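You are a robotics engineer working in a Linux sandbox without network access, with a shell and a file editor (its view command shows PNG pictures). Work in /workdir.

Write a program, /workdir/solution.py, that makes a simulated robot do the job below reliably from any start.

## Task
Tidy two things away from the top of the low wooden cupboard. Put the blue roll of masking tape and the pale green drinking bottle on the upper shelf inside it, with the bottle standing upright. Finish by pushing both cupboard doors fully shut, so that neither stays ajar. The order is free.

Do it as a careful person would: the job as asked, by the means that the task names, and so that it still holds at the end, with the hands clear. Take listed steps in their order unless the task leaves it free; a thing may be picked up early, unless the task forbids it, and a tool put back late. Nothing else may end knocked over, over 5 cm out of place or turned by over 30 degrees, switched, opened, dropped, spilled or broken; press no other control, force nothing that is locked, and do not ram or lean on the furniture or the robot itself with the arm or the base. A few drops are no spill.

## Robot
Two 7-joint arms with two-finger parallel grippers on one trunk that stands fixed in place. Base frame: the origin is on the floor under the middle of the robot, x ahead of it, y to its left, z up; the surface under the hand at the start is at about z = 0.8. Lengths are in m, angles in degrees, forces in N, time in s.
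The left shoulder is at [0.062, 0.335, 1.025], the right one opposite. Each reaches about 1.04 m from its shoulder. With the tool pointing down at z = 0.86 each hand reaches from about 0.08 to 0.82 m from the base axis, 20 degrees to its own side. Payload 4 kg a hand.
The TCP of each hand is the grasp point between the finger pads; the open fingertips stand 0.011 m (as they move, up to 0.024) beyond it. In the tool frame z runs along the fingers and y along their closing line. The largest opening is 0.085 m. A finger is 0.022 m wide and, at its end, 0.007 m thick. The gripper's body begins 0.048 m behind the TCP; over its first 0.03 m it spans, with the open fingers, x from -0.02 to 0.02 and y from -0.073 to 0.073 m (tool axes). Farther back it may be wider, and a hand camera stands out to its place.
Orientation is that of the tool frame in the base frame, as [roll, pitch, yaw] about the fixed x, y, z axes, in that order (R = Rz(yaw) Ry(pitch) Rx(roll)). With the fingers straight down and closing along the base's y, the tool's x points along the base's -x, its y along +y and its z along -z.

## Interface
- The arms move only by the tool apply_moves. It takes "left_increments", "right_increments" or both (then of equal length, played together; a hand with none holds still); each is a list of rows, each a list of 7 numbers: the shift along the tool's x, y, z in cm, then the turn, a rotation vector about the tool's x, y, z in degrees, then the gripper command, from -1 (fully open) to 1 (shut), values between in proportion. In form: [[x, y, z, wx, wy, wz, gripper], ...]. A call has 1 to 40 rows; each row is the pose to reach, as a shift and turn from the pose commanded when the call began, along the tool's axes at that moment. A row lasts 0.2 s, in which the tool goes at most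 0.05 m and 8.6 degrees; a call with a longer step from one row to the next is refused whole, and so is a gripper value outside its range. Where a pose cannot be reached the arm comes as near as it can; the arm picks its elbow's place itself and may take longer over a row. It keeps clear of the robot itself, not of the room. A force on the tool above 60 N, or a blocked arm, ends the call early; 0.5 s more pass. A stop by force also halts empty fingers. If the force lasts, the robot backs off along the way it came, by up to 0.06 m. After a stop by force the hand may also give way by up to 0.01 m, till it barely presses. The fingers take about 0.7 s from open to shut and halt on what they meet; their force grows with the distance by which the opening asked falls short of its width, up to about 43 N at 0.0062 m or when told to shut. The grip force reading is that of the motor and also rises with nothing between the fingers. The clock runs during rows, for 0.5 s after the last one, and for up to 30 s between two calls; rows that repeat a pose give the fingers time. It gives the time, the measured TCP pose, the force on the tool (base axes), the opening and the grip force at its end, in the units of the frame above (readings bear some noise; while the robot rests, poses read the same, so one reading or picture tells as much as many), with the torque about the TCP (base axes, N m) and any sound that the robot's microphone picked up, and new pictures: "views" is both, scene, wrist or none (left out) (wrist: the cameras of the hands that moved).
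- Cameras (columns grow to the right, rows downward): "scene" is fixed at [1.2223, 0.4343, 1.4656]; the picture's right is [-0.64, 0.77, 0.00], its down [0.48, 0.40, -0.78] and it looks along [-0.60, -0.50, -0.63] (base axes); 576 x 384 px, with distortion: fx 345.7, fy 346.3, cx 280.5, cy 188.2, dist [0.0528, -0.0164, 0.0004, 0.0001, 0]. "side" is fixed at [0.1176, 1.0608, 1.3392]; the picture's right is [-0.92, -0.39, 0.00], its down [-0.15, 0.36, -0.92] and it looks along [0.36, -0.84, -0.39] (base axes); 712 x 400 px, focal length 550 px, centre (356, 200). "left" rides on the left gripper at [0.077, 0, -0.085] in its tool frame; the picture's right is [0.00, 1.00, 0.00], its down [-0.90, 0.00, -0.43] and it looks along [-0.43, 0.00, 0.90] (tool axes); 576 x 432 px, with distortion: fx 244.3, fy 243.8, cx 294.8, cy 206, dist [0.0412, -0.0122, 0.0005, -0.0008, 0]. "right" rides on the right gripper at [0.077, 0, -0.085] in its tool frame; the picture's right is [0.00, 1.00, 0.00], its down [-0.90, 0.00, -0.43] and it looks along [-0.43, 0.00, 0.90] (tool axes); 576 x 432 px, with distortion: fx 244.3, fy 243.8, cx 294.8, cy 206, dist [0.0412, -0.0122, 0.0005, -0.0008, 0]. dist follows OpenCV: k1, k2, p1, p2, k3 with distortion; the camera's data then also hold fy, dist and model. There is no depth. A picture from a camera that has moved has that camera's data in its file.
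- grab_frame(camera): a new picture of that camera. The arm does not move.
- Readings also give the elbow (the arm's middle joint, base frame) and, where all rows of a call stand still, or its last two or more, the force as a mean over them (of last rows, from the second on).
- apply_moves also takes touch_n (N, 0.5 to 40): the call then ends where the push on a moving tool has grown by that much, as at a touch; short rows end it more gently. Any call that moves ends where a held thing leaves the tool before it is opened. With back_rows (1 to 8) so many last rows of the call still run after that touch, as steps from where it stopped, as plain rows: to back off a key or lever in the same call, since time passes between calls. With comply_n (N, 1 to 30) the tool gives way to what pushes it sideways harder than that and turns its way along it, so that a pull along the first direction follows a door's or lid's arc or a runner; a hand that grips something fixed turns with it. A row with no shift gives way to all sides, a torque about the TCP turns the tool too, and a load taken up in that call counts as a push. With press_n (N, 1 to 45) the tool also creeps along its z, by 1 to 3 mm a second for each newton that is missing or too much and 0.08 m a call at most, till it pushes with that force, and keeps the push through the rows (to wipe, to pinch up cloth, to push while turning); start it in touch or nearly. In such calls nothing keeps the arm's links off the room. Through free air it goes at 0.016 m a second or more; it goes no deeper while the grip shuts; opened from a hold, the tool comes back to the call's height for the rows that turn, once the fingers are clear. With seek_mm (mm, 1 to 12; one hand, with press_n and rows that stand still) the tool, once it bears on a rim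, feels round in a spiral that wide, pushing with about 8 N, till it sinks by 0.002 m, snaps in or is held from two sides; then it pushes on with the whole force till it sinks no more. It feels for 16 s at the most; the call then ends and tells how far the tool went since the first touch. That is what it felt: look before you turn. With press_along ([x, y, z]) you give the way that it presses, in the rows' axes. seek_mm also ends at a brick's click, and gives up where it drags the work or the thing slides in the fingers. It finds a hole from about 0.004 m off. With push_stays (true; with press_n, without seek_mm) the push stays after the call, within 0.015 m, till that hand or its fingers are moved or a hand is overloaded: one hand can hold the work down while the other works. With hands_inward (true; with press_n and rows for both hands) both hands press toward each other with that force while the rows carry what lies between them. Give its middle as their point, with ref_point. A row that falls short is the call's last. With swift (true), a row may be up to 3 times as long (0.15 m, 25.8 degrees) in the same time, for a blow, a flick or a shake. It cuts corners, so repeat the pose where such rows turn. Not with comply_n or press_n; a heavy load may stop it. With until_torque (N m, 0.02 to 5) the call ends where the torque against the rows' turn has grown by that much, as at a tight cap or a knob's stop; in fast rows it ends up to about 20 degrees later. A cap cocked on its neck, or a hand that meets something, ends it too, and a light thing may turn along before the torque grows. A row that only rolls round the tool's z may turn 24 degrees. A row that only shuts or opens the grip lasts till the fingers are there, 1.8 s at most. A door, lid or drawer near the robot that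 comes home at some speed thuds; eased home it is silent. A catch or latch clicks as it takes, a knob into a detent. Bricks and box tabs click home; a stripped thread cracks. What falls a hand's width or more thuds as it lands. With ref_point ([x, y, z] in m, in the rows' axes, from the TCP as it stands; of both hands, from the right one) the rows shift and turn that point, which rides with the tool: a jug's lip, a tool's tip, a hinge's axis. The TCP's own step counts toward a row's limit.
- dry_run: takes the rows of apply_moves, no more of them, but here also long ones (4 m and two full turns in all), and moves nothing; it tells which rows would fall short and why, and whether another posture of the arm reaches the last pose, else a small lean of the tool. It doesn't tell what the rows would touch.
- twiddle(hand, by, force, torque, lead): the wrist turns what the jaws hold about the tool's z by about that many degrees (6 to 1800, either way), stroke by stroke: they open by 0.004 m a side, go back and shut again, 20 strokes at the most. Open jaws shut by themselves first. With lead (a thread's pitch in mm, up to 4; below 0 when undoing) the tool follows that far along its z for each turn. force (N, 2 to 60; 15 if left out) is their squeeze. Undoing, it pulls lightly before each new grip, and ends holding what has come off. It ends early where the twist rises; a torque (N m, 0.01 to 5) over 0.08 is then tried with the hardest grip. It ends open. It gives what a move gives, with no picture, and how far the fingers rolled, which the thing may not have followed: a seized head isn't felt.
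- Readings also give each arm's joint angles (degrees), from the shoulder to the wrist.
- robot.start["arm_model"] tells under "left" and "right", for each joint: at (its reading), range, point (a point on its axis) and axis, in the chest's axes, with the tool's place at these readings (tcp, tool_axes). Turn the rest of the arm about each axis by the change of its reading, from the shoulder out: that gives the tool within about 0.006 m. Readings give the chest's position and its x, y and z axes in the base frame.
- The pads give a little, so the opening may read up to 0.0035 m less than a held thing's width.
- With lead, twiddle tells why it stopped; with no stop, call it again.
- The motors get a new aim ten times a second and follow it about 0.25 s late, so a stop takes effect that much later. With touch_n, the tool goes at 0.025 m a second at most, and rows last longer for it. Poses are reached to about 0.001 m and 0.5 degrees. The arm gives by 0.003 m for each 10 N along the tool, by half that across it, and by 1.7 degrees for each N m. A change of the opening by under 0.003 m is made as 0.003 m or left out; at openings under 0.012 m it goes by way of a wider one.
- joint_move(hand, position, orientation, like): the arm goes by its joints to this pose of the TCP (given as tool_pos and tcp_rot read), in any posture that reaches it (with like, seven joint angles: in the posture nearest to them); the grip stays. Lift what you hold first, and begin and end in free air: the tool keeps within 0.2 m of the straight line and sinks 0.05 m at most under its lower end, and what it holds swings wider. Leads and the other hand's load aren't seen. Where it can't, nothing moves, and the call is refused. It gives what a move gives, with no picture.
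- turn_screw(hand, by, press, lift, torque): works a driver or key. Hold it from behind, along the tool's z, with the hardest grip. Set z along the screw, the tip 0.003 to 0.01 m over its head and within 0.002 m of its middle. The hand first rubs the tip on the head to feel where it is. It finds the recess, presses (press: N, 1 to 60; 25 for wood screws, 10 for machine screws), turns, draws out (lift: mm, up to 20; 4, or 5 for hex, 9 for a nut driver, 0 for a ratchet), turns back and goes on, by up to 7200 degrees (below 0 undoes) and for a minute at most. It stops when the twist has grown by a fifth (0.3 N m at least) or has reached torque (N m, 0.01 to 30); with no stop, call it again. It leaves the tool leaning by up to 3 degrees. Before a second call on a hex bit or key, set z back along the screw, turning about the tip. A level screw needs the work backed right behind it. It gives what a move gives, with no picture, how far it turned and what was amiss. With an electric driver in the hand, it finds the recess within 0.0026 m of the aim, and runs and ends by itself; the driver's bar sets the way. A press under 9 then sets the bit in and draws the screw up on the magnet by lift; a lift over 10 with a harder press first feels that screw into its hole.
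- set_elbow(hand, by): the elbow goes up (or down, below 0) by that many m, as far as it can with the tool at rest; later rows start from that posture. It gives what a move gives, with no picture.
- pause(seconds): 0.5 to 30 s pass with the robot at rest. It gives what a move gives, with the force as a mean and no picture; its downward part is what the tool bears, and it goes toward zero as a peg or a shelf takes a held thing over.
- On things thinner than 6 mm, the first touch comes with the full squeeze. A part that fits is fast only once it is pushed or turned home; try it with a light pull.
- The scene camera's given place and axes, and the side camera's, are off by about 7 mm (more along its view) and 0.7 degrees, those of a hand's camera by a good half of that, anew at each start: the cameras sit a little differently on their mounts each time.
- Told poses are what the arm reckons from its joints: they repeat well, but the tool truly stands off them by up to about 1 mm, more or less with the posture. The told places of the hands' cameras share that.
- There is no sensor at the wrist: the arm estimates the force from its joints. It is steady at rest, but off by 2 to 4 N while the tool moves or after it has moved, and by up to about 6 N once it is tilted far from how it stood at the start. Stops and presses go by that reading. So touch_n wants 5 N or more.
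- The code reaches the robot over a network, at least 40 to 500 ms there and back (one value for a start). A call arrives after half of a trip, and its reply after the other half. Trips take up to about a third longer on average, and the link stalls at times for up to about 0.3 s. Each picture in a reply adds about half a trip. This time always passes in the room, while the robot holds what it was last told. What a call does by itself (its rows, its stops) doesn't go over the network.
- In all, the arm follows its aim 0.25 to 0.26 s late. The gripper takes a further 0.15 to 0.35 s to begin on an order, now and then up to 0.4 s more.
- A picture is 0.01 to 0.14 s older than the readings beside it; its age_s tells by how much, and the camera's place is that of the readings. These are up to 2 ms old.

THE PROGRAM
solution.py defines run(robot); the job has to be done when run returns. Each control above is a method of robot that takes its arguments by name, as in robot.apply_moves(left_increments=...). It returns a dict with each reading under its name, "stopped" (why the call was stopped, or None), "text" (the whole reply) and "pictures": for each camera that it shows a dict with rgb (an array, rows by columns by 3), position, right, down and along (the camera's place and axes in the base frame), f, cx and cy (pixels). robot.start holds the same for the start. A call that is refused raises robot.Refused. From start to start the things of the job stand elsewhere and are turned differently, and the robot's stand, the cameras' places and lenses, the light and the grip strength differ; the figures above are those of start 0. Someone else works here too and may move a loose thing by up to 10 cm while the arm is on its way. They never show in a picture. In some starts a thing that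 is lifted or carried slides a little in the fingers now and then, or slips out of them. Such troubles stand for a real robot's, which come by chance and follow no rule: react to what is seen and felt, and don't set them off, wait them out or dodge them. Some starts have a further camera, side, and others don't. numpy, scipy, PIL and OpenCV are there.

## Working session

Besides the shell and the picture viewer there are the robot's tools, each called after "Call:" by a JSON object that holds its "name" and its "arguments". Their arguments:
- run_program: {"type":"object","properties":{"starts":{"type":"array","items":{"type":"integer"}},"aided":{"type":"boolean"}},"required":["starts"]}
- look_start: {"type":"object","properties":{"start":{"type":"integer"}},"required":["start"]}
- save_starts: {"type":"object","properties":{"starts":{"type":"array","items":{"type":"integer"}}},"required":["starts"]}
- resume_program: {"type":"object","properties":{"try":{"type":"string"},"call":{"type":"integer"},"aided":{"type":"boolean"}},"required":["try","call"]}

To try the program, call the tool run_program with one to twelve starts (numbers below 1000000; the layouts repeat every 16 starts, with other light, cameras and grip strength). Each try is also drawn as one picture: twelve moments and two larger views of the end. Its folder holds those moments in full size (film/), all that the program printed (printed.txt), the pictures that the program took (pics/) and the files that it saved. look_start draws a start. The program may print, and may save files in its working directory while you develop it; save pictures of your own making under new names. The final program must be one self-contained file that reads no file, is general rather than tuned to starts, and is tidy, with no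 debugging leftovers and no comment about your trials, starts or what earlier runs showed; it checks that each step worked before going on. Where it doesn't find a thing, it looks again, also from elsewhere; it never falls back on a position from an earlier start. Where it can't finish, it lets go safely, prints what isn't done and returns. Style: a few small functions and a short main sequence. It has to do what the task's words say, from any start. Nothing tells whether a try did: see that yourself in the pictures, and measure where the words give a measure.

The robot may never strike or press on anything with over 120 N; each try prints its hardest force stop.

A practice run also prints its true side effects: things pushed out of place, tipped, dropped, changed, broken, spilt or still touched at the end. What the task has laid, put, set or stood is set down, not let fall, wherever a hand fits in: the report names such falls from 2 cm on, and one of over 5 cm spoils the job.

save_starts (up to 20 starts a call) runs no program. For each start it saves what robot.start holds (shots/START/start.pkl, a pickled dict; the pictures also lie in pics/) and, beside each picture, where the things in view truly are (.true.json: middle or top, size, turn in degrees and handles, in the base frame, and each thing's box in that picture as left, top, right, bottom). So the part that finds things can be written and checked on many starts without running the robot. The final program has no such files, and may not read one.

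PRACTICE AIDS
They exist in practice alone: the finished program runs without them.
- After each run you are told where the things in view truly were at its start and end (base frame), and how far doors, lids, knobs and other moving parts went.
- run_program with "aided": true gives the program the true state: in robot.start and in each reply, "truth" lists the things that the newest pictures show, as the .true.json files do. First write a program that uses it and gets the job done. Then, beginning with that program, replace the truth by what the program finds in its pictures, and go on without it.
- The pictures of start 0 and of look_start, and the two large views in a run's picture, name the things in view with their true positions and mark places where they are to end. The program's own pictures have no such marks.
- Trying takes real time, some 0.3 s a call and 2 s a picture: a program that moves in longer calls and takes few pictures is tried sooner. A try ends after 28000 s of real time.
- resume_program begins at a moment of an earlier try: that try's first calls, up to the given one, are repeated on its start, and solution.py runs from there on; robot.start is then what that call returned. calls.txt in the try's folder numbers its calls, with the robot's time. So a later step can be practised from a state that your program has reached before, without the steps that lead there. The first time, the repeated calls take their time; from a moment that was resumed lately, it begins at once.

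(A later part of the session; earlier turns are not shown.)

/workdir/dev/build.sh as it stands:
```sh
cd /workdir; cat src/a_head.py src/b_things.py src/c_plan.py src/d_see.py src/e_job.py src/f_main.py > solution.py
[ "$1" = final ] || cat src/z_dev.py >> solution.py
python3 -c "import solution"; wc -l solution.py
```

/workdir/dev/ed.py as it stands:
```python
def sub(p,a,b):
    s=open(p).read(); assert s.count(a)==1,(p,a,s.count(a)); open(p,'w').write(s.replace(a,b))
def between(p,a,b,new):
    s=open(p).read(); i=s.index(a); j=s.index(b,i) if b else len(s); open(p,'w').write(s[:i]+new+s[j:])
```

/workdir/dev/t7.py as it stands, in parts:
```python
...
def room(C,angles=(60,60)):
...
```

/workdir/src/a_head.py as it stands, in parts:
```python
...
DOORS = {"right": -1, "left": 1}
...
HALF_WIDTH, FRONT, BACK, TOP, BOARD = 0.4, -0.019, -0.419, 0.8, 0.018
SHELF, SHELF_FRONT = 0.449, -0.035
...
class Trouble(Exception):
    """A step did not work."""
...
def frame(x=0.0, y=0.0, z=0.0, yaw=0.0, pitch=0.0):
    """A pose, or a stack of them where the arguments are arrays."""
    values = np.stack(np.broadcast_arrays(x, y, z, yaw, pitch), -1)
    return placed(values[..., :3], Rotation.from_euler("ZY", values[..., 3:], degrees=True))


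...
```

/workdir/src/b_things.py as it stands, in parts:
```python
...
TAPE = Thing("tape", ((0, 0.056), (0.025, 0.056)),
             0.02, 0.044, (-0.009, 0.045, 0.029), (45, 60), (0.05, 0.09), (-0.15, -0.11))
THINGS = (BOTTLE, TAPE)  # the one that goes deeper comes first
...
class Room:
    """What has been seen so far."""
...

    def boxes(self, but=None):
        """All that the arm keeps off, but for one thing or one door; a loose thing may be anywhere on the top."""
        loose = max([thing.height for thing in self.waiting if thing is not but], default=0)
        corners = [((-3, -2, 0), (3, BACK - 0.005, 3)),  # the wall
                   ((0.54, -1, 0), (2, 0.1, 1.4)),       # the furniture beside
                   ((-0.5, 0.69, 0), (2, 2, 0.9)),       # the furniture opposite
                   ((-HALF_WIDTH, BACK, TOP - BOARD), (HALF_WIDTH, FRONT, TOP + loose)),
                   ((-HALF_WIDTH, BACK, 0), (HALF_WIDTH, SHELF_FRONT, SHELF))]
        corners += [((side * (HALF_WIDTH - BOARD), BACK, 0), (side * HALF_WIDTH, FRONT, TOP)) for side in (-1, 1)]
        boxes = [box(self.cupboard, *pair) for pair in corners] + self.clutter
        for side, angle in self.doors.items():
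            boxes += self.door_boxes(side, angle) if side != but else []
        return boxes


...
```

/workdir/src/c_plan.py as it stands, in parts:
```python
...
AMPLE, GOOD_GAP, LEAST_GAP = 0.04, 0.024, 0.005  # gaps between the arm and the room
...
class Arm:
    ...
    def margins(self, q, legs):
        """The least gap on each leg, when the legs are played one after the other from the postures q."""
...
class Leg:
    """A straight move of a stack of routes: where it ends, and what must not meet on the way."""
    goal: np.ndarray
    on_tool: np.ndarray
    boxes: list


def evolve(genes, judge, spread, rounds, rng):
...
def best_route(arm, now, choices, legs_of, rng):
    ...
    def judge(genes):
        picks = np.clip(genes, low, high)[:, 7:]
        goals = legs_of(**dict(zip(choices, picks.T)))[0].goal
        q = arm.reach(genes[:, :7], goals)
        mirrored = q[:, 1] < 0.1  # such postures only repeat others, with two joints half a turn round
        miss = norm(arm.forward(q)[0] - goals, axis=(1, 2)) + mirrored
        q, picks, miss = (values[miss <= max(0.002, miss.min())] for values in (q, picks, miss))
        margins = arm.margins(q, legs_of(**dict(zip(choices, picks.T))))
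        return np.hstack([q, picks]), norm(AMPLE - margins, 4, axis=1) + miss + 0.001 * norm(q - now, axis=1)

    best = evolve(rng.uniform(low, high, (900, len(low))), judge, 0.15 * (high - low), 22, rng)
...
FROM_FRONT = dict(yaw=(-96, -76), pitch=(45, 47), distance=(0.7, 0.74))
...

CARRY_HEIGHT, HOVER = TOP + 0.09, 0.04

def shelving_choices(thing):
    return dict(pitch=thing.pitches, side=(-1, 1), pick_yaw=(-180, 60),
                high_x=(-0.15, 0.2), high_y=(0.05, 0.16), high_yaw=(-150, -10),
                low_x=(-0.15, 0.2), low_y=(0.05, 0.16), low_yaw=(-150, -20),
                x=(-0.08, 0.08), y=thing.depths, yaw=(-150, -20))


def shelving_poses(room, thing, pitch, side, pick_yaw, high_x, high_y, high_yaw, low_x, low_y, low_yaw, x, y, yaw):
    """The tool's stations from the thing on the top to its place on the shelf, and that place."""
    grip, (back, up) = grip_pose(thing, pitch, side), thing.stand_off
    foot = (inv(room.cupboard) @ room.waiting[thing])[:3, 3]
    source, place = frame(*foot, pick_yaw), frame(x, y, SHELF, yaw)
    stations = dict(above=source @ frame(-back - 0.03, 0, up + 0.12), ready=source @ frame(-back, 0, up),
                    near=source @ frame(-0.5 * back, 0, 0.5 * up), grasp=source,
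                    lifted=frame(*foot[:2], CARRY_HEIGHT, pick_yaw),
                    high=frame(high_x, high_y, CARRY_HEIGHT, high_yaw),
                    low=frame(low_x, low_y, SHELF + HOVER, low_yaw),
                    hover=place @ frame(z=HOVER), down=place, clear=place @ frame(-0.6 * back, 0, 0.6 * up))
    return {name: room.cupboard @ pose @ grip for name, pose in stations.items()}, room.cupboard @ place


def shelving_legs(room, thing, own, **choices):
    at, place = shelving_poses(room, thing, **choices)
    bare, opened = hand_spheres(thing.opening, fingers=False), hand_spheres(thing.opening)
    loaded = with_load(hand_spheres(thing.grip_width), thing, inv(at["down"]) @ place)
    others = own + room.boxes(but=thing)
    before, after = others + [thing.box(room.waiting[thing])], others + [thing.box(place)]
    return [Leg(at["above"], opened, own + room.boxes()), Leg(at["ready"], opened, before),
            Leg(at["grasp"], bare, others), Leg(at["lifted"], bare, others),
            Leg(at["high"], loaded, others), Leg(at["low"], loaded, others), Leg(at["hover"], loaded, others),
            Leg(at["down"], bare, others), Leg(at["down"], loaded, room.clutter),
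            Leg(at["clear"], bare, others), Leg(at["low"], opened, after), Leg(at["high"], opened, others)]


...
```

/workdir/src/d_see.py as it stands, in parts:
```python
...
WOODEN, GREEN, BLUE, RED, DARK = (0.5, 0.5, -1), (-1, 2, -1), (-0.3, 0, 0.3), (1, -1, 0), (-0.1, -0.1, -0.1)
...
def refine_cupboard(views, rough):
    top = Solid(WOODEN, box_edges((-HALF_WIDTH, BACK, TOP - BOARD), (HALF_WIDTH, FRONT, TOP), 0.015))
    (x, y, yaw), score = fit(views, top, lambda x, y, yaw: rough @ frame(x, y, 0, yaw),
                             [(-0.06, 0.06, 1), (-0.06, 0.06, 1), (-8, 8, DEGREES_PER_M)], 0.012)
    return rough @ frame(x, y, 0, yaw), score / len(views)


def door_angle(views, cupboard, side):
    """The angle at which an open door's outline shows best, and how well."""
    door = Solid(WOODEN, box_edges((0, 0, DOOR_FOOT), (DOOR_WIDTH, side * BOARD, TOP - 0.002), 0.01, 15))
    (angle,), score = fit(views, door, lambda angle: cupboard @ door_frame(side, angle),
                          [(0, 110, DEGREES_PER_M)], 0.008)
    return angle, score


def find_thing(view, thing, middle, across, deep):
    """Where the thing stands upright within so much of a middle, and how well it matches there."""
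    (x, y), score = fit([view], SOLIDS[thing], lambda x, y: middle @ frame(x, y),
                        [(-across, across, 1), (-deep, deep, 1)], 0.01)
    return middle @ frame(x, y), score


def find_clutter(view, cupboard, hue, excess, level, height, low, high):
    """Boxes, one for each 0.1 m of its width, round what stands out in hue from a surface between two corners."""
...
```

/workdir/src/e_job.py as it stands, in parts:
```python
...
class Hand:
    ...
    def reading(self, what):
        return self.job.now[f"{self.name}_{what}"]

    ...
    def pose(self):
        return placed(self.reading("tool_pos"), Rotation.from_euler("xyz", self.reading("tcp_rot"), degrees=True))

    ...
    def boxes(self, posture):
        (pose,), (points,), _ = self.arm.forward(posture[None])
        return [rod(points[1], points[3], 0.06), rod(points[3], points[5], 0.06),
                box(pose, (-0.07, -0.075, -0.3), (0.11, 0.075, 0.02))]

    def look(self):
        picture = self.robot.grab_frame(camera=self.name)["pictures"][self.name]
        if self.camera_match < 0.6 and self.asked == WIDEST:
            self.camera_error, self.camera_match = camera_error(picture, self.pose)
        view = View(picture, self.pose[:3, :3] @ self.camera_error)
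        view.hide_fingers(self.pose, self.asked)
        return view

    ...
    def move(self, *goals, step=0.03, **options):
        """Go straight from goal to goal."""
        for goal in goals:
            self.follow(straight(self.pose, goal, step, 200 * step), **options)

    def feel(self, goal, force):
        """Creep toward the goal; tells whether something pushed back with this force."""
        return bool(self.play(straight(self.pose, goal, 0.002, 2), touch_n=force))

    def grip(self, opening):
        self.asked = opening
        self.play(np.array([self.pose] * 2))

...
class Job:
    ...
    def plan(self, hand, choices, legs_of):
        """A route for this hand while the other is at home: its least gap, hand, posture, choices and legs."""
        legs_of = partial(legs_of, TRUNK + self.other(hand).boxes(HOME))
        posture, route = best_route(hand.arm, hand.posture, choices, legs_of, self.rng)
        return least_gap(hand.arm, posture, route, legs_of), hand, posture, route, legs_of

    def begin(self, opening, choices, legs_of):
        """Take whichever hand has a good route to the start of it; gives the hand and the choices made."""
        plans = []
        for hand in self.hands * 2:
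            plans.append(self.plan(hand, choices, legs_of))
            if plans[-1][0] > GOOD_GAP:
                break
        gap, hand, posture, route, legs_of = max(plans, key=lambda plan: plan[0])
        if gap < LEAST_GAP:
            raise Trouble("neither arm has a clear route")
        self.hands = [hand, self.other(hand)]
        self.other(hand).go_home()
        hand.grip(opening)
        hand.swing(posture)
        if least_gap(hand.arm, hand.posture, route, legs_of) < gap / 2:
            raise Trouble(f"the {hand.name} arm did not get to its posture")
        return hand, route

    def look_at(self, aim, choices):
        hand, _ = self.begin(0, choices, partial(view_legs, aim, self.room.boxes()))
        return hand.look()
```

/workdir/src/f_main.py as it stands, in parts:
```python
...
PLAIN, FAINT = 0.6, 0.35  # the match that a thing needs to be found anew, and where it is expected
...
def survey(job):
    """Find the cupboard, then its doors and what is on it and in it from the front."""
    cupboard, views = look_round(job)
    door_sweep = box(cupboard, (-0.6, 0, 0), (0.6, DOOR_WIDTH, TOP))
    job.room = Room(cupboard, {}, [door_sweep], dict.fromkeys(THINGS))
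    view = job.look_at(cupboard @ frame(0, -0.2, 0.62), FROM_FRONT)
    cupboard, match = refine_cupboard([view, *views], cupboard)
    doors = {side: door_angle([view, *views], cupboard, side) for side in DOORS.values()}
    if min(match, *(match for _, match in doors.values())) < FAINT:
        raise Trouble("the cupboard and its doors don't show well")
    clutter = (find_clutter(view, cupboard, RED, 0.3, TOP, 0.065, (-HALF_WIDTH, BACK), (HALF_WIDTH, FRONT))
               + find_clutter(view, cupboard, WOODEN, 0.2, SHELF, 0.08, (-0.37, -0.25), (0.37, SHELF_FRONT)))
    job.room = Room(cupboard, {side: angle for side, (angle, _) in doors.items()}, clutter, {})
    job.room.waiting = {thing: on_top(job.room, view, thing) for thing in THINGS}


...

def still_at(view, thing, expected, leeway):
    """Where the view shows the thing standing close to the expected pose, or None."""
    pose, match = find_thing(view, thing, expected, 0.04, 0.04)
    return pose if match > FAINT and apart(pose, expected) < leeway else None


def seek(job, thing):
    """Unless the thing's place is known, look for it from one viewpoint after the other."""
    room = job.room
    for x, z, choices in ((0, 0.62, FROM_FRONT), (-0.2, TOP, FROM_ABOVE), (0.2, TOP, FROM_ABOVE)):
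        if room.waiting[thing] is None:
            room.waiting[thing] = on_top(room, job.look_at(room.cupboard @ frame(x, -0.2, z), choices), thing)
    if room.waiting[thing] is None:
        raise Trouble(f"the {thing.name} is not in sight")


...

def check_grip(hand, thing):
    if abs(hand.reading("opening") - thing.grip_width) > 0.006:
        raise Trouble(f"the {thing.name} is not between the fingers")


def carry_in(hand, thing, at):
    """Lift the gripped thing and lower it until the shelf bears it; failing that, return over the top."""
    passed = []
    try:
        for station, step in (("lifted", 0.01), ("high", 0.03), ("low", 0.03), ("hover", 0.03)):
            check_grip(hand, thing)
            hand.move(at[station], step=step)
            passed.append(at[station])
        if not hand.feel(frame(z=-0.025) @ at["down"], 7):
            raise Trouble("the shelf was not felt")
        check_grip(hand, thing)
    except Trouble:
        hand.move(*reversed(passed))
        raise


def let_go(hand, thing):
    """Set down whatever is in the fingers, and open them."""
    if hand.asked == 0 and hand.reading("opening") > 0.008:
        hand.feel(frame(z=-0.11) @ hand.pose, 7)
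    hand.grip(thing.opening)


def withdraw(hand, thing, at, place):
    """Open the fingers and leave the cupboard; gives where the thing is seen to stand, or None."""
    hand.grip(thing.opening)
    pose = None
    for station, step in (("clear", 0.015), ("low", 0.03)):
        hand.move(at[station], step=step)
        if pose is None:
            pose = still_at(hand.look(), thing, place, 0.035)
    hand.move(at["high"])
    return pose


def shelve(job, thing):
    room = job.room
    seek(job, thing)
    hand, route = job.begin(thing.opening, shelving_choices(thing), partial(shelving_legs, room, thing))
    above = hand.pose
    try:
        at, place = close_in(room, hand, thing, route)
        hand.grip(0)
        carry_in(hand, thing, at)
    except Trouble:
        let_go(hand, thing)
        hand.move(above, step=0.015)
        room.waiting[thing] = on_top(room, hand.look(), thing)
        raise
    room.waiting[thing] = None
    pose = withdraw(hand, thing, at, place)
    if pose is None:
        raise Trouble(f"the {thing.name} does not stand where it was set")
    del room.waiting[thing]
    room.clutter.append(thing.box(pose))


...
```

View /workdir/pics/a.png

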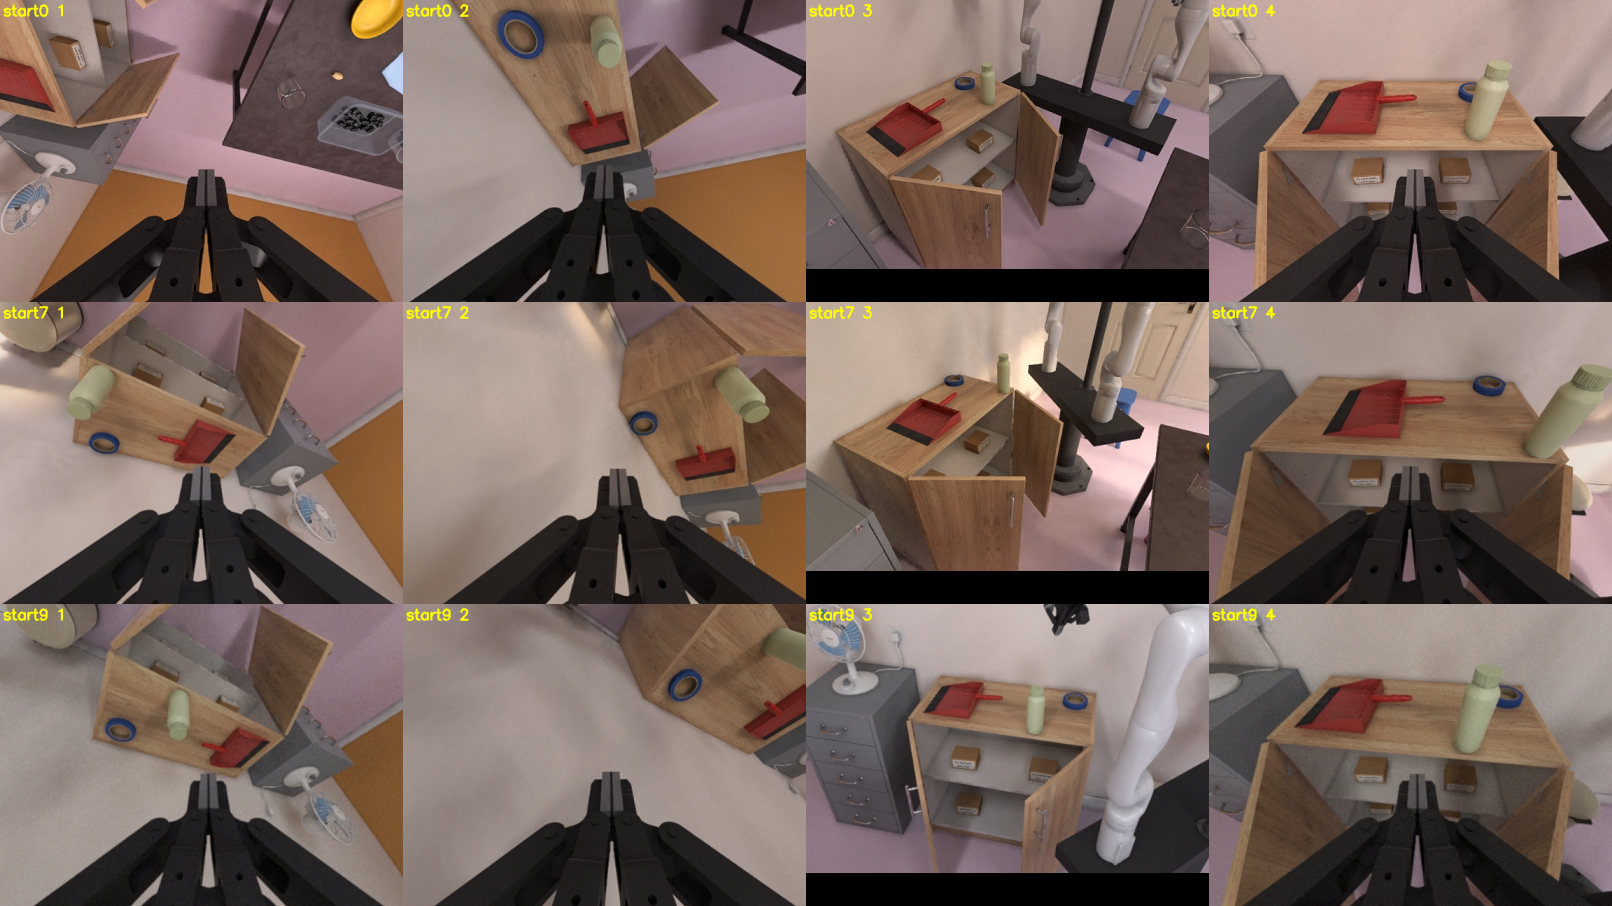

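```bash
cd /workdir && grep -h -H "HELD\|LOST" runs/01[1234]_*/printed.txt | sed 's/runs.//; s/.printed.txt//' | cut -c1-150 | grep -v "t0 .*t0 .*t0 .*t0" ; grep -B3 -A3 "left the tool" runs/012_start7/log.txt | cut -c1-260
```

```text
013_start11:HELD tape 0.0204 [-1. -1.  1.] t1 [-2. -1.  0.] t1 [-0.  0.  1.] t1 [ 0. -1.  1.] t1
013_start13:HELD tape 0.0200 [-3.  1.  0.] t1 [-4. -0.  0.] t1 [-3. -0. -0.] t1 [-3.  0. -0.] t1
013_start14:HELD bottle 0.0695 [ 0. -1. -2.] t0 [ 1. -2. -1.] t0 [-1.  0. -5.] t1 [-1. -1. -8.] t1
013_start14:HELD tape 0.0204 [-3. -1. -0.] t0 [-2.  0.  0.] t3 [-0. -1. -1.] t6 [ 0. -1. -1.] t6
013_start15:HELD bottle 0.0692 [ 1. -0. -2.] t0 [-0. -0. -1.] t1 [-1.  0. -3.] t0 [-0.  1. -4.] t1
013_start15:HELD tape 0.0204 [-4.  1.  1.] t1 [-4.  1.  0.] t1 [-4.  0. -0.] t2 [-2.  0. -0.] t2
013_start16:HELD bottle 0.0696 [-0. -1. -0.] t1 [-1. -0. -2.] t1 [-1.  1. -0.] t0 [ 0. -1. -1.] t1
013_start16:HELD tape 0.0208 [-2.  0.  0.] t1 [-3. -0.  1.] t1 [-3.  0.  1.] t1 [-3. -0.  1.] t1
013_start17:HELD bottle 0.0672 [ 3. -1. -2.] t1 [ 2. -1. -2.] t0 [ 1. -2. -2.] t0 [ 2. -2. -2.] t0
013_start17:HELD tape 0.0192 [-3. -0. -0.] t1 [-2.  0. -1.] t1 [-3. -1. -1.] t0 [-2. -0. -0.] t1
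013_start18:HELD bottle 0.0692 [ 1.  1. -1.] t0 [ 1.  0. -1.] t0 [ 1.  1. -1.] t0 [ 1.  1. -2.] t1
013_start18:HELD tape 0.0207 [-3.  0.  1.] t1 [-3. -0.  1.] t1 [-1. -1. -1.] t8 [ 0.  0. -1.] t8
013_start8:HELD bottle 0.0684 [-0. -0. -1.] t0 [-0. -0. -2.] t1 [-0. -0. -2.] t0 [-1.  0. -2.] t0
013_start8:HELD tape 0.0209 [-1. -0. -1.] t1 [-2. -1.  0.] t1 [-2. -1. -0.] t1 [-1. -0.  0.] t1
  snap bottle_grasp {'masking tape': ([0.746, -0.156, 0.812], 0), 'green drinking': ([0.491, 0.025, 0.899], 0), 'left store cup': ([0.778, 0.624, 0.441], 60.0), 'right store cu': ([0.367, 0.211, 0.441], 60.0)}
66.0 left rows 2 {} err [ 1.2  0.3 -0.3] q [ -3.  45.  -6. 117.  89. -66. -19.] F [2.4, 0.4, 0.0] op 0.0672  
  snap bottle_shut {'masking tape': ([0.746, -0.156, 0.812], 0), 'green drinking': ([0.491, 0.025, 0.899], 0), 'left store cup': ([0.778, 0.624, 0.441], 60.0), 'right store cu': ([0.367, 0.211, 0.441], 60.0)}
68.4 left rows 4 {} err [-0.3  0.3 -2.7] q [ -3.  33.  -6. 115.  95. -67. -34.] F [2.1, -1.1, 3.1] op 0.0491 stopped in row 4 (left hand): the held thing left the tool; the commanded pose is now the measured one 
TROUBLE the left arm was stopped: stopped in row 4 (left hand): the held thing left the tool; the commanded pose is now the measured one
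```

```bash
cd /workdir && python3 - <<'E'
exec(open('dev/ed.py').read())
p='src/b_things.py'
between(p,'    def boxes(self, but=None):','        corners = [','''    def boxes(self, but=None, loose=True):
        """All that the arm keeps off, but for one door; with loose, the waiting things may be anywhere on the top."""
        layer = max([thing.height for thing in self.waiting if loose], default=0)
''')
sub(p,'TOP + loose))','TOP + layer))')
p='src/c_plan.py'
sub(p,'''    on_tool: np.ndarray
    boxes: list
''','''    on_tool: np.ndarray
    boxes: list
    cost: float = 0
''')
sub(p,'''        margins = arm.margins(q, legs_of(**dict(zip(choices, picks.T))))
        return np.hstack([q, picks]), norm(AMPLE - margins, 4, axis=1) + miss + 0.001 * norm(q - now, axis=1)
''','''        legs = legs_of(**dict(zip(choices, picks.T)))
        costs = norm(AMPLE - arm.margins(q, legs), 4, axis=1) + sum(leg.cost for leg in legs)
        return np.hstack([q, picks]), costs + miss + 0.001 * norm(q - now, axis=1)
''')
sub(p,'CARRY_HEIGHT, HOVER = TOP + 0.09, 0.04','HOVER = 0.04  # how high a thing is carried over the shelf')
sub(p,'pick_yaw=(-180, 60),','pick_yaw=(-180, 60), lift=(TAPE.height + 0.02, 0.1),')
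sub(p,'def shelving_poses(room, thing, pitch, side, pick_yaw, high_x, high_y, high_yaw, low_x, low_y, low_yaw, x, y, yaw):',
      'def shelving_poses(room, thing, pitch, side, pick_yaw, lift,\n                   high_x, high_y, high_yaw, low_x, low_y, low_yaw, x, y, yaw):')
sub(p,'''                    lifted=frame(*foot[:2], CARRY_HEIGHT, pick_yaw),
                    high=frame(high_x, high_y, CARRY_HEIGHT, high_yaw),''','''                    lifted=source @ frame(z=lift), high=frame(high_x, high_y, TOP + lift, high_yaw),''')
sub(p,'others = own + room.boxes(but=thing)','others = own + room.boxes(loose=False)')
sub(p,'Leg(at["lifted"], bare, others),','Leg(at["lifted"], bare, others, cost=0.1 * choices["lift"]),')
p='src/e_job.py'
between(p,'        plans = []\n','        if gap < LEAST_GAP','''        best = self.plan(self.hands[0], choices, legs_of)
        for hand in (self.hands[1], None):
            if best[0] < GOOD_GAP:
                best = max(best, self.plan(hand or best[1], choices, legs_of), key=lambda plan: plan[0])
        gap, hand, posture, route, legs_of = best
''')
p='src/f_main.py'
between(p,'    view = job.look_at(cupboard @ frame(0, -0.2, 0.62)','def still_at','''    front = job.look_at(cupboard @ frame(0, -0.2, 0.62), FROM_FRONT)
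    views = [front, *views]
    cupboard, match = refine_cupboard(views, cupboard)
    doors = {side: door_angle(views, cupboard, side) for side in DOORS.values()}
    if min(match, *(match for _, match in doors.values())) < FAINT:
        raise Trouble("the cupboard and its doors don't show well")
    clutter = (find_clutter(front, cupboard, RED, 0.3, TOP, 0.065, (-HALF_WIDTH, BACK), (HALF_WIDTH, FRONT))
               + find_clutter(front, cupboard, WOODEN, 0.2, SHELF, 0.08, (-0.37, -0.25), (0.37, SHELF_FRONT)))
    job.room = Room(cupboard, {side: angle for side, (angle, _) in doors.items()}, clutter,
                    {thing: on_top(cupboard, views, thing) for thing in THINGS})


def on_top(cupboard, views, thing):
    """Where the first view that shows the thing has it on the cupboard's top, or None."""
    middle = cupboard @ frame(0, (FRONT + BACK) / 2, TOP)
    finds = (find_thing(view, thing, middle, HALF_WIDTH, (FRONT - BACK) / 2) for view in views)
    return next((pose for pose, match in finds if match > PLAIN), None)


''')
sub(p,'''            room.waiting[thing] = on_top(room, job.look_at(room.cupboard @ frame(x, -0.2, z), choices), thing)''',
'''            view = job.look_at(room.cupboard @ frame(x, -0.2, z), choices)
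            room.waiting[thing] = on_top(room.cupboard, [view], thing)''')
between(p,'def check_grip','def withdraw','''def carry_in(hand, thing, at, passed):
    """Lift the gripped thing and lower it until the shelf bears it, noting the stations passed."""
    for station, step in (("lifted", 0.01), ("high", 0.015), ("low", 0.03), ("hover", 0.015)):
        if abs(hand.reading("opening") - thing.grip_width) > 0.006:
            raise Trouble(f"the {thing.name} is not between the fingers")
        hand.move(at[station], step=step)
        passed.append(at[station])
    if not hand.feel(frame(z=-0.025) @ at["down"], 7):
        raise Trouble("the shelf was not felt")


def back_out(room, hand, thing, passed):
    """Return over the top by the stations passed, set down whatever is in the fingers, and open them."""
    _, y, z, _ = (inv(room.cupboard) @ hand.pose)[:, 3]
    if y > FRONT - thing.radius or z < TOP:
        hand.move(*(frame(z=0.07 * (pose[2, 3] > TOP)) @ pose for pose in reversed(passed)))
    if hand.asked == 0 and hand.reading("opening") > 0.008:
        hand.feel(frame(z=-0.2) @ hand.pose, 7)
    hand.grip(thing.opening)


''')
sub(p,'    above = hand.pose\n','    above, passed = hand.pose, []\n')
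sub(p,'        carry_in(hand, thing, at)\n','        carry_in(hand, thing, at, passed)\n')
between(p,'        let_go(hand, thing)\n','        raise\n','''        back_out(room, hand, thing, passed)
        hand.move(frame(z=max(0, above[2, 3] - hand.pose[2, 3])) @ hand.pose, above, step=0.015)
        room.waiting[thing] = on_top(room.cupboard, [hand.look()], thing)
''')
E
sh dev/build.sh
```

```text
987 solution.py
```

Call:
{"name": "run_program", "arguments": {"starts": [7,12,14,15,18,19,20,21,22,23,24,25], "aided": true}}

```text
start 7: the program ran to its end; ended at 383 s after 128 calls; force stops 0; side effects: none; picture: runs/017_start7/film.png
truly, at the start (base frame, m): masking tape middle [0.746, -0.156, 0.812], turned 38.0 degrees; top store cupboard shelf top [0.845, 0.145, 0.449], turned -135.0 degrees; green drinking bottle middle [0.491, 0.025, 0.899], turned 23.0 degrees; left store cupboard door middle [0.778, 0.624, 0.441], turned to 60.0 degrees (shut 0.0, open 108.0); right store cupboard door middle [0.367, 0.211, 0.441], turned to 60.0 degrees (shut 0.0, open 108.0)
truly, at the end (base frame, m): masking tape middle [0.747, 0.189, 0.461], turned 1.0 degrees; top store cupboard shelf top [0.845, 0.145, 0.449], turned -135.0 degrees; green drinking bottle middle [0.859, 0.152, 0.548], turned 78.0 degrees; left store cupboard door middle [0.839, 0.433, 0.441], turned to -0.0 degrees (shut 0.0, open 108.0); right store cupboard door middle [0.557, 0.151, 0.441], turned to -0.0 degrees (shut 0.0, open 108.0)
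truly, parts that move: left store cupboard door turns from 0 (shut) to 108 (open) degrees: 60 at the start, -0 to 60 on the way, -0 at the end; right store cupboard door turns from 0 (shut) to 108 (open) degrees: 60 at the start, 0 to 60 on the way, -0 at the end
Trying to shelve the bottle: stopped in row 24 (left hand): the held thing left the tool; the commanded pose is now the measured o
Done.

start 12: the program ran to its end; ended at 333 s after 125 calls; force stops 0; side effects: none; picture: runs/017_start12/film.png
truly, at the start (base frame, m): masking tape middle [0.584, -0.072, 0.812], turned 38.0 degrees; top store cupboard shelf top [0.845, 0.145, 0.449], turned -135.0 degrees; green drinking bottle middle [0.649, 0.058, 0.899], turned 115.0 degrees; left store cupboard door middle [0.779, 0.623, 0.441], turned to 60.0 degrees (shut 0.0, open 108.0); right store cupboard door middle [0.367, 0.211, 0.441], turned to 60.0 degrees (shut 0.0, open 108.0); bottle cap middle [0.649, 0.058, 0.99], turned 115.0 degrees
truly, at the end (base frame, m): masking tape middle [0.795, 0.247, 0.461], turned 60.0 degrees; top store cupboard shelf top [0.845, 0.145, 0.449], turned -135.0 degrees; green drinking bottle middle [0.827, 0.115, 0.548], turned 145.0 degrees; left store cupboard door middle [0.839, 0.433, 0.441], turned to -0.0 degrees (shut 0.0, open 108.0); right store cupboard door middle [0.557, 0.151, 0.441], turned to -0.0 degrees (shut 0.0, open 108.0)
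truly, parts that move: left store cupboard door turns from 0 (shut) to 108 (open) degrees: 60 at the start, -0 to 60 on the way, -0 at the end; right store cupboard door turns from 0 (shut) to 108 (open) degrees: 60 at the start, 0 to 60 on the way, -0 at the end
Trying to shelve the tape: stopped in row 9 (left hand): the held thing left the tool; the commanded pose is now the measured one
Done.

start 14: the program ran to its end; ended at 318 s after 103 calls; force stops 0; side effects: none; picture: runs/017_start14/film.png
truly, at the start (base frame, m): masking tape middle [0.397, -0.567, 0.812], turned 25.0 degrees; top store cupboard shelf top [0.7, -0.445, 0.449], turned 180.0 degrees; green drinking bottle middle [0.345, -0.392, 0.899], turned 125.0 degrees; left store cupboard door middle [0.991, -0.06, 0.441], turned to 60.0 degrees (shut 0.0, open 108.0); right store cupboard door middle [0.409, -0.06, 0.441], turned to 60.0 degrees (shut 0.0, open 108.0); bottle cap middle [0.345, -0.392, 0.99], turned 125.0 degrees; dustpan middle [0.734, -0.42, 0.832], turned 0.0 degrees
truly, at the end (base frame, m): masking tape middle [0.688, -0.347, 0.461], turned 41.0 degrees; top store cupboard shelf top [0.7, -0.445, 0.449], turned 180.0 degrees; green drinking bottle middle [0.645, -0.456, 0.548], turned 131.0 degrees; left store cupboard door middle [0.899, -0.237, 0.441], turned to -0.0 degrees (shut 0.0, open 108.0); right store cupboard door middle [0.501, -0.237, 0.441], turned to -0.0 degrees (shut 0.0, open 108.0)
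truly, parts that move: left store cupboard door turns from 0 (shut) to 108 (open) degrees: 60 at the start, -0 to 60 on the way, -0 at the end; right store cupboard door turns from 0 (shut) to 108 (open) degrees: 60 at the start, 0 to 60 on the way, -0 at the end
Done.

start 15: the program ran to its end; ended at 380 s after 126 calls; force stops 0; side effects: none; picture: runs/017_start15/film.png
truly, at the start (base frame, m): masking tape middle [0.358, -0.48, 0.812], turned 160.0 degrees; top store cupboard shelf top [0.65, -0.445, 0.449], turned 180.0 degrees; green drinking bottle middle [0.447, -0.309, 0.899], turned 65.0 degrees; left store cupboard door middle [0.941, -0.06, 0.441], turned to 60.0 degrees (shut 0.0, open 108.0); right store cupboard door middle [0.359, -0.06, 0.441], turned to 60.0 degrees (shut 0.0, open 108.0); bottle cap middle [0.447, -0.309, 0.99], turned 65.0 degrees
truly, at the end (base frame, m): masking tape middle [0.685, -0.34, 0.461], turned -146.0 degrees; top store cupboard shelf top [0.65, -0.445, 0.449], turned 180.0 degrees; green drinking bottle middle [0.596, -0.451, 0.548], turned 53.0 degrees; left store cupboard door middle [0.849, -0.237, 0.441], turned to -0.0 degrees (shut 0.0, open 108.0); right store cupboard door middle [0.451, -0.237, 0.441], turned to -0.0 degrees (shut 0.0, open 108.0)
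truly, parts that move: left store cupboard door turns from 0 (shut) to 108 (open) degrees: 60 at the start, -0 to 60 on the way, -0 at the end; right store cupboard door turns from 0 (shut) to 108 (open) degrees: 60 at the start, 0 to 60 on the way, -0 at the end
Done.

start 18: the program ran to its end; ended at 340 s after 122 calls; force stops 0; side effects: none; picture: runs/017_start18/film.png
truly, at the start (base frame, m): masking tape middle [0.427, -0.429, 0.812], turned -154.0 degrees; top store cupboard shelf top [0.7, -0.495, 0.449], turned 180.0 degrees; green drinking bottle middle [0.601, -0.479, 0.899], turned 15.0 degrees; left store cupboard door middle [0.991, -0.11, 0.441], turned to 60.0 degrees (shut 0.0, open 108.0); right store cupboard door middle [0.409, -0.11, 0.441], turned to 60.0 degrees (shut 0.0, open 108.0); bottle cap middle [0.601, -0.479, 0.99], turned 15.0 degrees
truly, at the end (base frame, m): masking tape middle [0.741, -0.393, 0.461], turned -113.0 degrees; top store cupboard shelf top [0.7, -0.495, 0.449], turned 180.0 degrees; green drinking bottle middle [0.644, -0.493, 0.548], turned -5.0 degrees; left store cupboard door middle [0.899, -0.287, 0.441], turned to -0.0 degrees (shut 0.0, open 108.0); right store cupboard door middle [0.501, -0.287, 0.441], turned to -0.0 degrees (shut 0.0, open 108.0)
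truly, parts that move: left store cupboard door turns from 0 (shut) to 108 (open) degrees: 60 at the start, -0 to 60 on the way, -0 at the end; right store cupboard door turns from 0 (shut) to 108 (open) degrees: 60 at the start, 0 to 60 on the way, -0 at the end
Trying to shelve the tape: the tape is no longer where it was
Done.

start 19: the program ran to its end; ended at 353 s after 126 calls; force stops 0; side effects: none; picture: runs/017_start19/film.png
truly, at the start (base frame, m): masking tape middle [0.706, -0.096, 0.812], turned 50.0 degrees; top store cupboard shelf top [0.845, 0.216, 0.449], turned -135.0 degrees; green drinking bottle middle [0.606, 0.149, 0.899], turned 87.0 degrees; left store cupboard door middle [0.778, 0.694, 0.441], turned to 60.0 degrees (shut 0.0, open 108.0); right store cupboard door middle [0.367, 0.282, 0.441], turned to 60.0 degrees (shut 0.0, open 108.0); bottle cap middle [0.606, 0.149, 0.99], turned 87.0 degrees
truly, at the end (base frame, m): masking tape middle [0.743, 0.252, 0.461], turned 18.0 degrees; top store cupboard shelf top [0.845, 0.216, 0.449], turned -135.0 degrees; green drinking bottle middle [0.842, 0.194, 0.548], turned 116.0 degrees; left store cupboard door middle [0.838, 0.504, 0.441], turned to -0.0 degrees (shut 0.0, open 108.0); right store cupboard door middle [0.557, 0.222, 0.441], turned to -0.0 degrees (shut 0.0, open 108.0)
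truly, parts that move: left store cupboard door turns from 0 (shut) to 108 (open) degrees: 60 at the start, -0 to 60 on the way, -0 at the end; right store cupboard door turns from 0 (shut) to 108 (open) degrees: 60 at the start, 0 to 60 on the way, -0 at the end
Trying to shelve the tape: the tape is no longer where it was
Done.

start 20: the program ran to its end; ended at 347 s after 123 calls; force stops 0; side effects: none; picture: runs/017_start20/film.png
truly, at the start (base frame, m): masking tape middle [0.617, -0.01, 0.812], turned 53.0 degrees; top store cupboard shelf top [0.845, 0.145, 0.449], turned -135.0 degrees; green drinking bottle middle [0.933, 0.089, 0.899], turned 40.0 degrees; left store cupboard door middle [0.778, 0.624, 0.441], turned to 60.0 degrees (shut 0.0, open 108.0); right store cupboard door middle [0.367, 0.211, 0.441], turned to 60.0 degrees (shut 0.0, open 108.0)
truly, at the end (base frame, m): masking tape middle [0.802, 0.243, 0.461], turned 72.0 degrees; top store cupboard shelf top [0.845, 0.145, 0.449], turned -135.0 degrees; green drinking bottle middle [0.822, 0.105, 0.548], turned 47.0 degrees; left store cupboard door middle [0.839, 0.433, 0.441], turned to -0.0 degrees (shut 0.0, open 108.0); right store cupboard door middle [0.557, 0.151, 0.441], turned to -0.0 degrees (shut 0.0, open 108.0)
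truly, parts that move: left store cupboard door turns from 0 (shut) to 108 (open) degrees: 60 at the start, -0 to 60 on the way, -0 at the end; right store cupboard door turns from 0 (shut) to 108 (open) degrees: 60 at the start, 0 to 60 on the way, -0 at the end
Trying to shelve the bottle: stopped in row 5 (left hand): the held thing left the tool; the commanded pose is now the measured on
Done.

start 21: the program ran to its end; ended at 410 s after 143 calls; force stops 0; side effects: none; picture: runs/017_start21/film.png
truly, at the start (base frame, m): masking tape middle [0.494, -0.579, 0.812], turned -59.0 degrees; top store cupboard shelf top [0.65, -0.445, 0.449], turned 180.0 degrees; green drinking bottle middle [0.496, -0.403, 0.899], turned 78.0 degrees; left store cupboard door middle [0.941, -0.06, 0.441], turned to 60.0 degrees (shut 0.0, open 108.0); right store cupboard door middle [0.359, -0.06, 0.441], turned to 60.0 degrees (shut 0.0, open 108.0); bottle cap middle [0.496, -0.403, 0.99], turned 78.0 degrees; dustpan middle [0.77, -0.381, 0.832], turned 0.0 degrees
truly, at the end (base frame, m): masking tape middle [0.695, -0.343, 0.461], turned -50.0 degrees; top store cupboard shelf top [0.65, -0.445, 0.449], turned 180.0 degrees; green drinking bottle middle [0.616, -0.453, 0.548], turned 58.0 degrees; left store cupboard door middle [0.849, -0.237, 0.441], turned to -0.0 degrees (shut 0.0, open 108.0); right store cupboard door middle [0.451, -0.237, 0.441], turned to -0.0 degrees (shut 0.0, open 108.0)
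truly, parts that move: left store cupboard door turns from 0 (shut) to 108 (open) degrees: 60 at the start, -0 to 60 on the way, -0 at the end; right store cupboard door turns from 0 (shut) to 108 (open) degrees: 60 at the start, 0 to 60 on the way, -0 at the end
Trying to shelve the tape: stopped in row 16 (right hand): the held thing left the tool; the commanded pose is now the measured on
Trying to shelve the tape: stopped in row 4 (right hand): the held thing left the tool; the commanded pose is now the measured one
Done.

start 22: the program ran to its end; ended at 326 s after 106 calls; force stops 0; side effects: none; picture: runs/017_start22/film.png
truly, at the start (base frame, m): masking tape middle [0.364, -0.475, 0.812], turned -25.0 degrees; top store cupboard shelf top [0.65, -0.445, 0.449], turned 180.0 degrees; green drinking bottle middle [0.516, -0.436, 0.899], turned -140.0 degrees; left store cupboard door middle [0.941, -0.06, 0.441], turned to 60.0 degrees (shut 0.0, open 108.0); right store cupboard door middle [0.359, -0.06, 0.441], turned to 60.0 degrees (shut 0.0, open 108.0); bottle cap middle [0.516, -0.436, 0.99], turned -140.0 degrees
truly, at the end (base frame, m): masking tape middle [0.7, -0.334, 0.461], turned 21.0 degrees; top store cupboard shelf top [0.65, -0.445, 0.449], turned 180.0 degrees; green drinking bottle middle [0.61, -0.444, 0.548], turned -149.0 degrees; left store cupboard door middle [0.849, -0.237, 0.441], turned to -0.0 degrees (shut 0.0, open 108.0); right store cupboard door middle [0.451, -0.237, 0.441], turned to -0.0 degrees (shut 0.0, open 108.0)
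truly, parts that move: left store cupboard door turns from 0 (shut) to 108 (open) degrees: 60 at the start, -0 to 60 on the way, -0 at the end; right store cupboard door turns from 0 (shut) to 108 (open) degrees: 60 at the start, 0 to 60 on the way, -0 at the end
Done.

start 23: the program ran to its end; ended at 299 s after 102 calls; force stops 0; side effects: none; picture: runs/017_start23/film.png
truly, at the start (base frame, m): masking tape middle [0.746, -0.156, 0.812], turned 38.0 degrees; top store cupboard shelf top [0.845, 0.145, 0.449], turned -135.0 degrees; green drinking bottle middle [0.491, 0.025, 0.899], turned 23.0 degrees; left store cupboard door middle [0.778, 0.624, 0.441], turned to 60.0 degrees (shut 0.0, open 108.0); right store cupboard door middle [0.367, 0.211, 0.441], turned to 60.0 degrees (shut 0.0, open 108.0); bottle cap middle [0.491, 0.025, 0.99], turned 23.0 degrees
truly, at the end (base frame, m): masking tape middle [0.796, 0.246, 0.461], turned 24.0 degrees; top store cupboard shelf top [0.845, 0.145, 0.449], turned -135.0 degrees; green drinking bottle middle [0.809, 0.105, 0.548], turned 73.0 degrees; left store cupboard door middle [0.839, 0.433, 0.441], turned to -0.0 degrees (shut 0.0, open 108.0); right store cupboard door middle [0.557, 0.151, 0.441], turned to -0.0 degrees (shut 0.0, open 108.0)
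truly, parts that move: left store cupboard door turns from 0 (shut) to 108 (open) degrees: 60 at the start, -0 to 60 on the way, -0 at the end; right store cupboard door turns from 0 (shut) to 108 (open) degrees: 60 at the start, 0 to 60 on the way, -0 at the end
Done.

start 24: the program ran to its end; ended at 297 s after 102 calls; force stops 0; side effects: none; picture: runs/017_start24/film.png
truly, at the start (base frame, m): masking tape middle [0.809, -0.079, 0.812], turned 163.0 degrees; top store cupboard shelf top [0.88, 0.11, 0.449], turned -135.0 degrees; green drinking bottle middle [0.562, -0.09, 0.899], turned -68.0 degrees; left store cupboard door middle [0.814, 0.588, 0.441], turned to 60.0 degrees (shut 0.0, open 108.0); right store cupboard door middle [0.402, 0.176, 0.441], turned to 60.0 degrees (shut 0.0, open 108.0)
truly, at the end (base frame, m): masking tape middle [0.835, 0.214, 0.461], turned 147.0 degrees; top store cupboard shelf top [0.88, 0.11, 0.449], turned -135.0 degrees; green drinking bottle middle [0.866, 0.094, 0.548], turned -6.0 degrees; left store cupboard door middle [0.874, 0.398, 0.441], turned to -0.0 degrees (shut 0.0, open 108.0); right store cupboard door middle [0.592, 0.116, 0.441], turned to -0.0 degrees (shut 0.0, open 108.0)
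truly, parts that move: left store cupboard door turns from 0 (shut) to 108 (open) degrees: 60 at the start, -0 to 60 on the way, -0 at the end; right store cupboard door turns from 0 (shut) to 108 (open) degrees: 60 at the start, 0 to 60 on the way, -0 at the end
Done.

start 25: the program ran to its end; ended at 297 s after 102 calls; force stops 0; side effects: none; picture: runs/017_start25/film.png
truly, at the start (base frame, m): masking tape middle [0.692, -0.061, 0.812], turned -83.0 degrees; top store cupboard shelf top [0.845, 0.216, 0.449], turned -135.0 degrees; green drinking bottle middle [0.626, 0.218, 0.899], turned -48.0 degrees; left store cupboard door middle [0.779, 0.694, 0.441], turned to 60.0 degrees (shut 0.0, open 108.0); right store cupboard door middle [0.367, 0.282, 0.441], turned to 60.0 degrees (shut 0.0, open 108.0); bottle cap middle [0.627, 0.218, 0.99], turned -48.0 degrees
truly, at the end (base frame, m): masking tape middle [0.793, 0.308, 0.461], turned -80.0 degrees; top store cupboard shelf top [0.845, 0.216, 0.449], turned -135.0 degrees; green drinking bottle middle [0.808, 0.17, 0.548], turned -27.0 degrees; left store cupboard door middle [0.839, 0.504, 0.441], turned to -0.0 degrees (shut 0.0, open 108.0); right store cupboard door middle [0.557, 0.222, 0.441], turned to -0.0 degrees (shut 0.0, open 108.0)
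truly, parts that move: left store cupboard door turns from 0 (shut) to 108 (open) degrees: 60 at the start, -0 to 60 on the way, -0 at the end; right store cupboard door turns from 0 (shut) to 108 (open) degrees: 60 at the start, 0 to 60 on the way, -0 at the end
Done.
```

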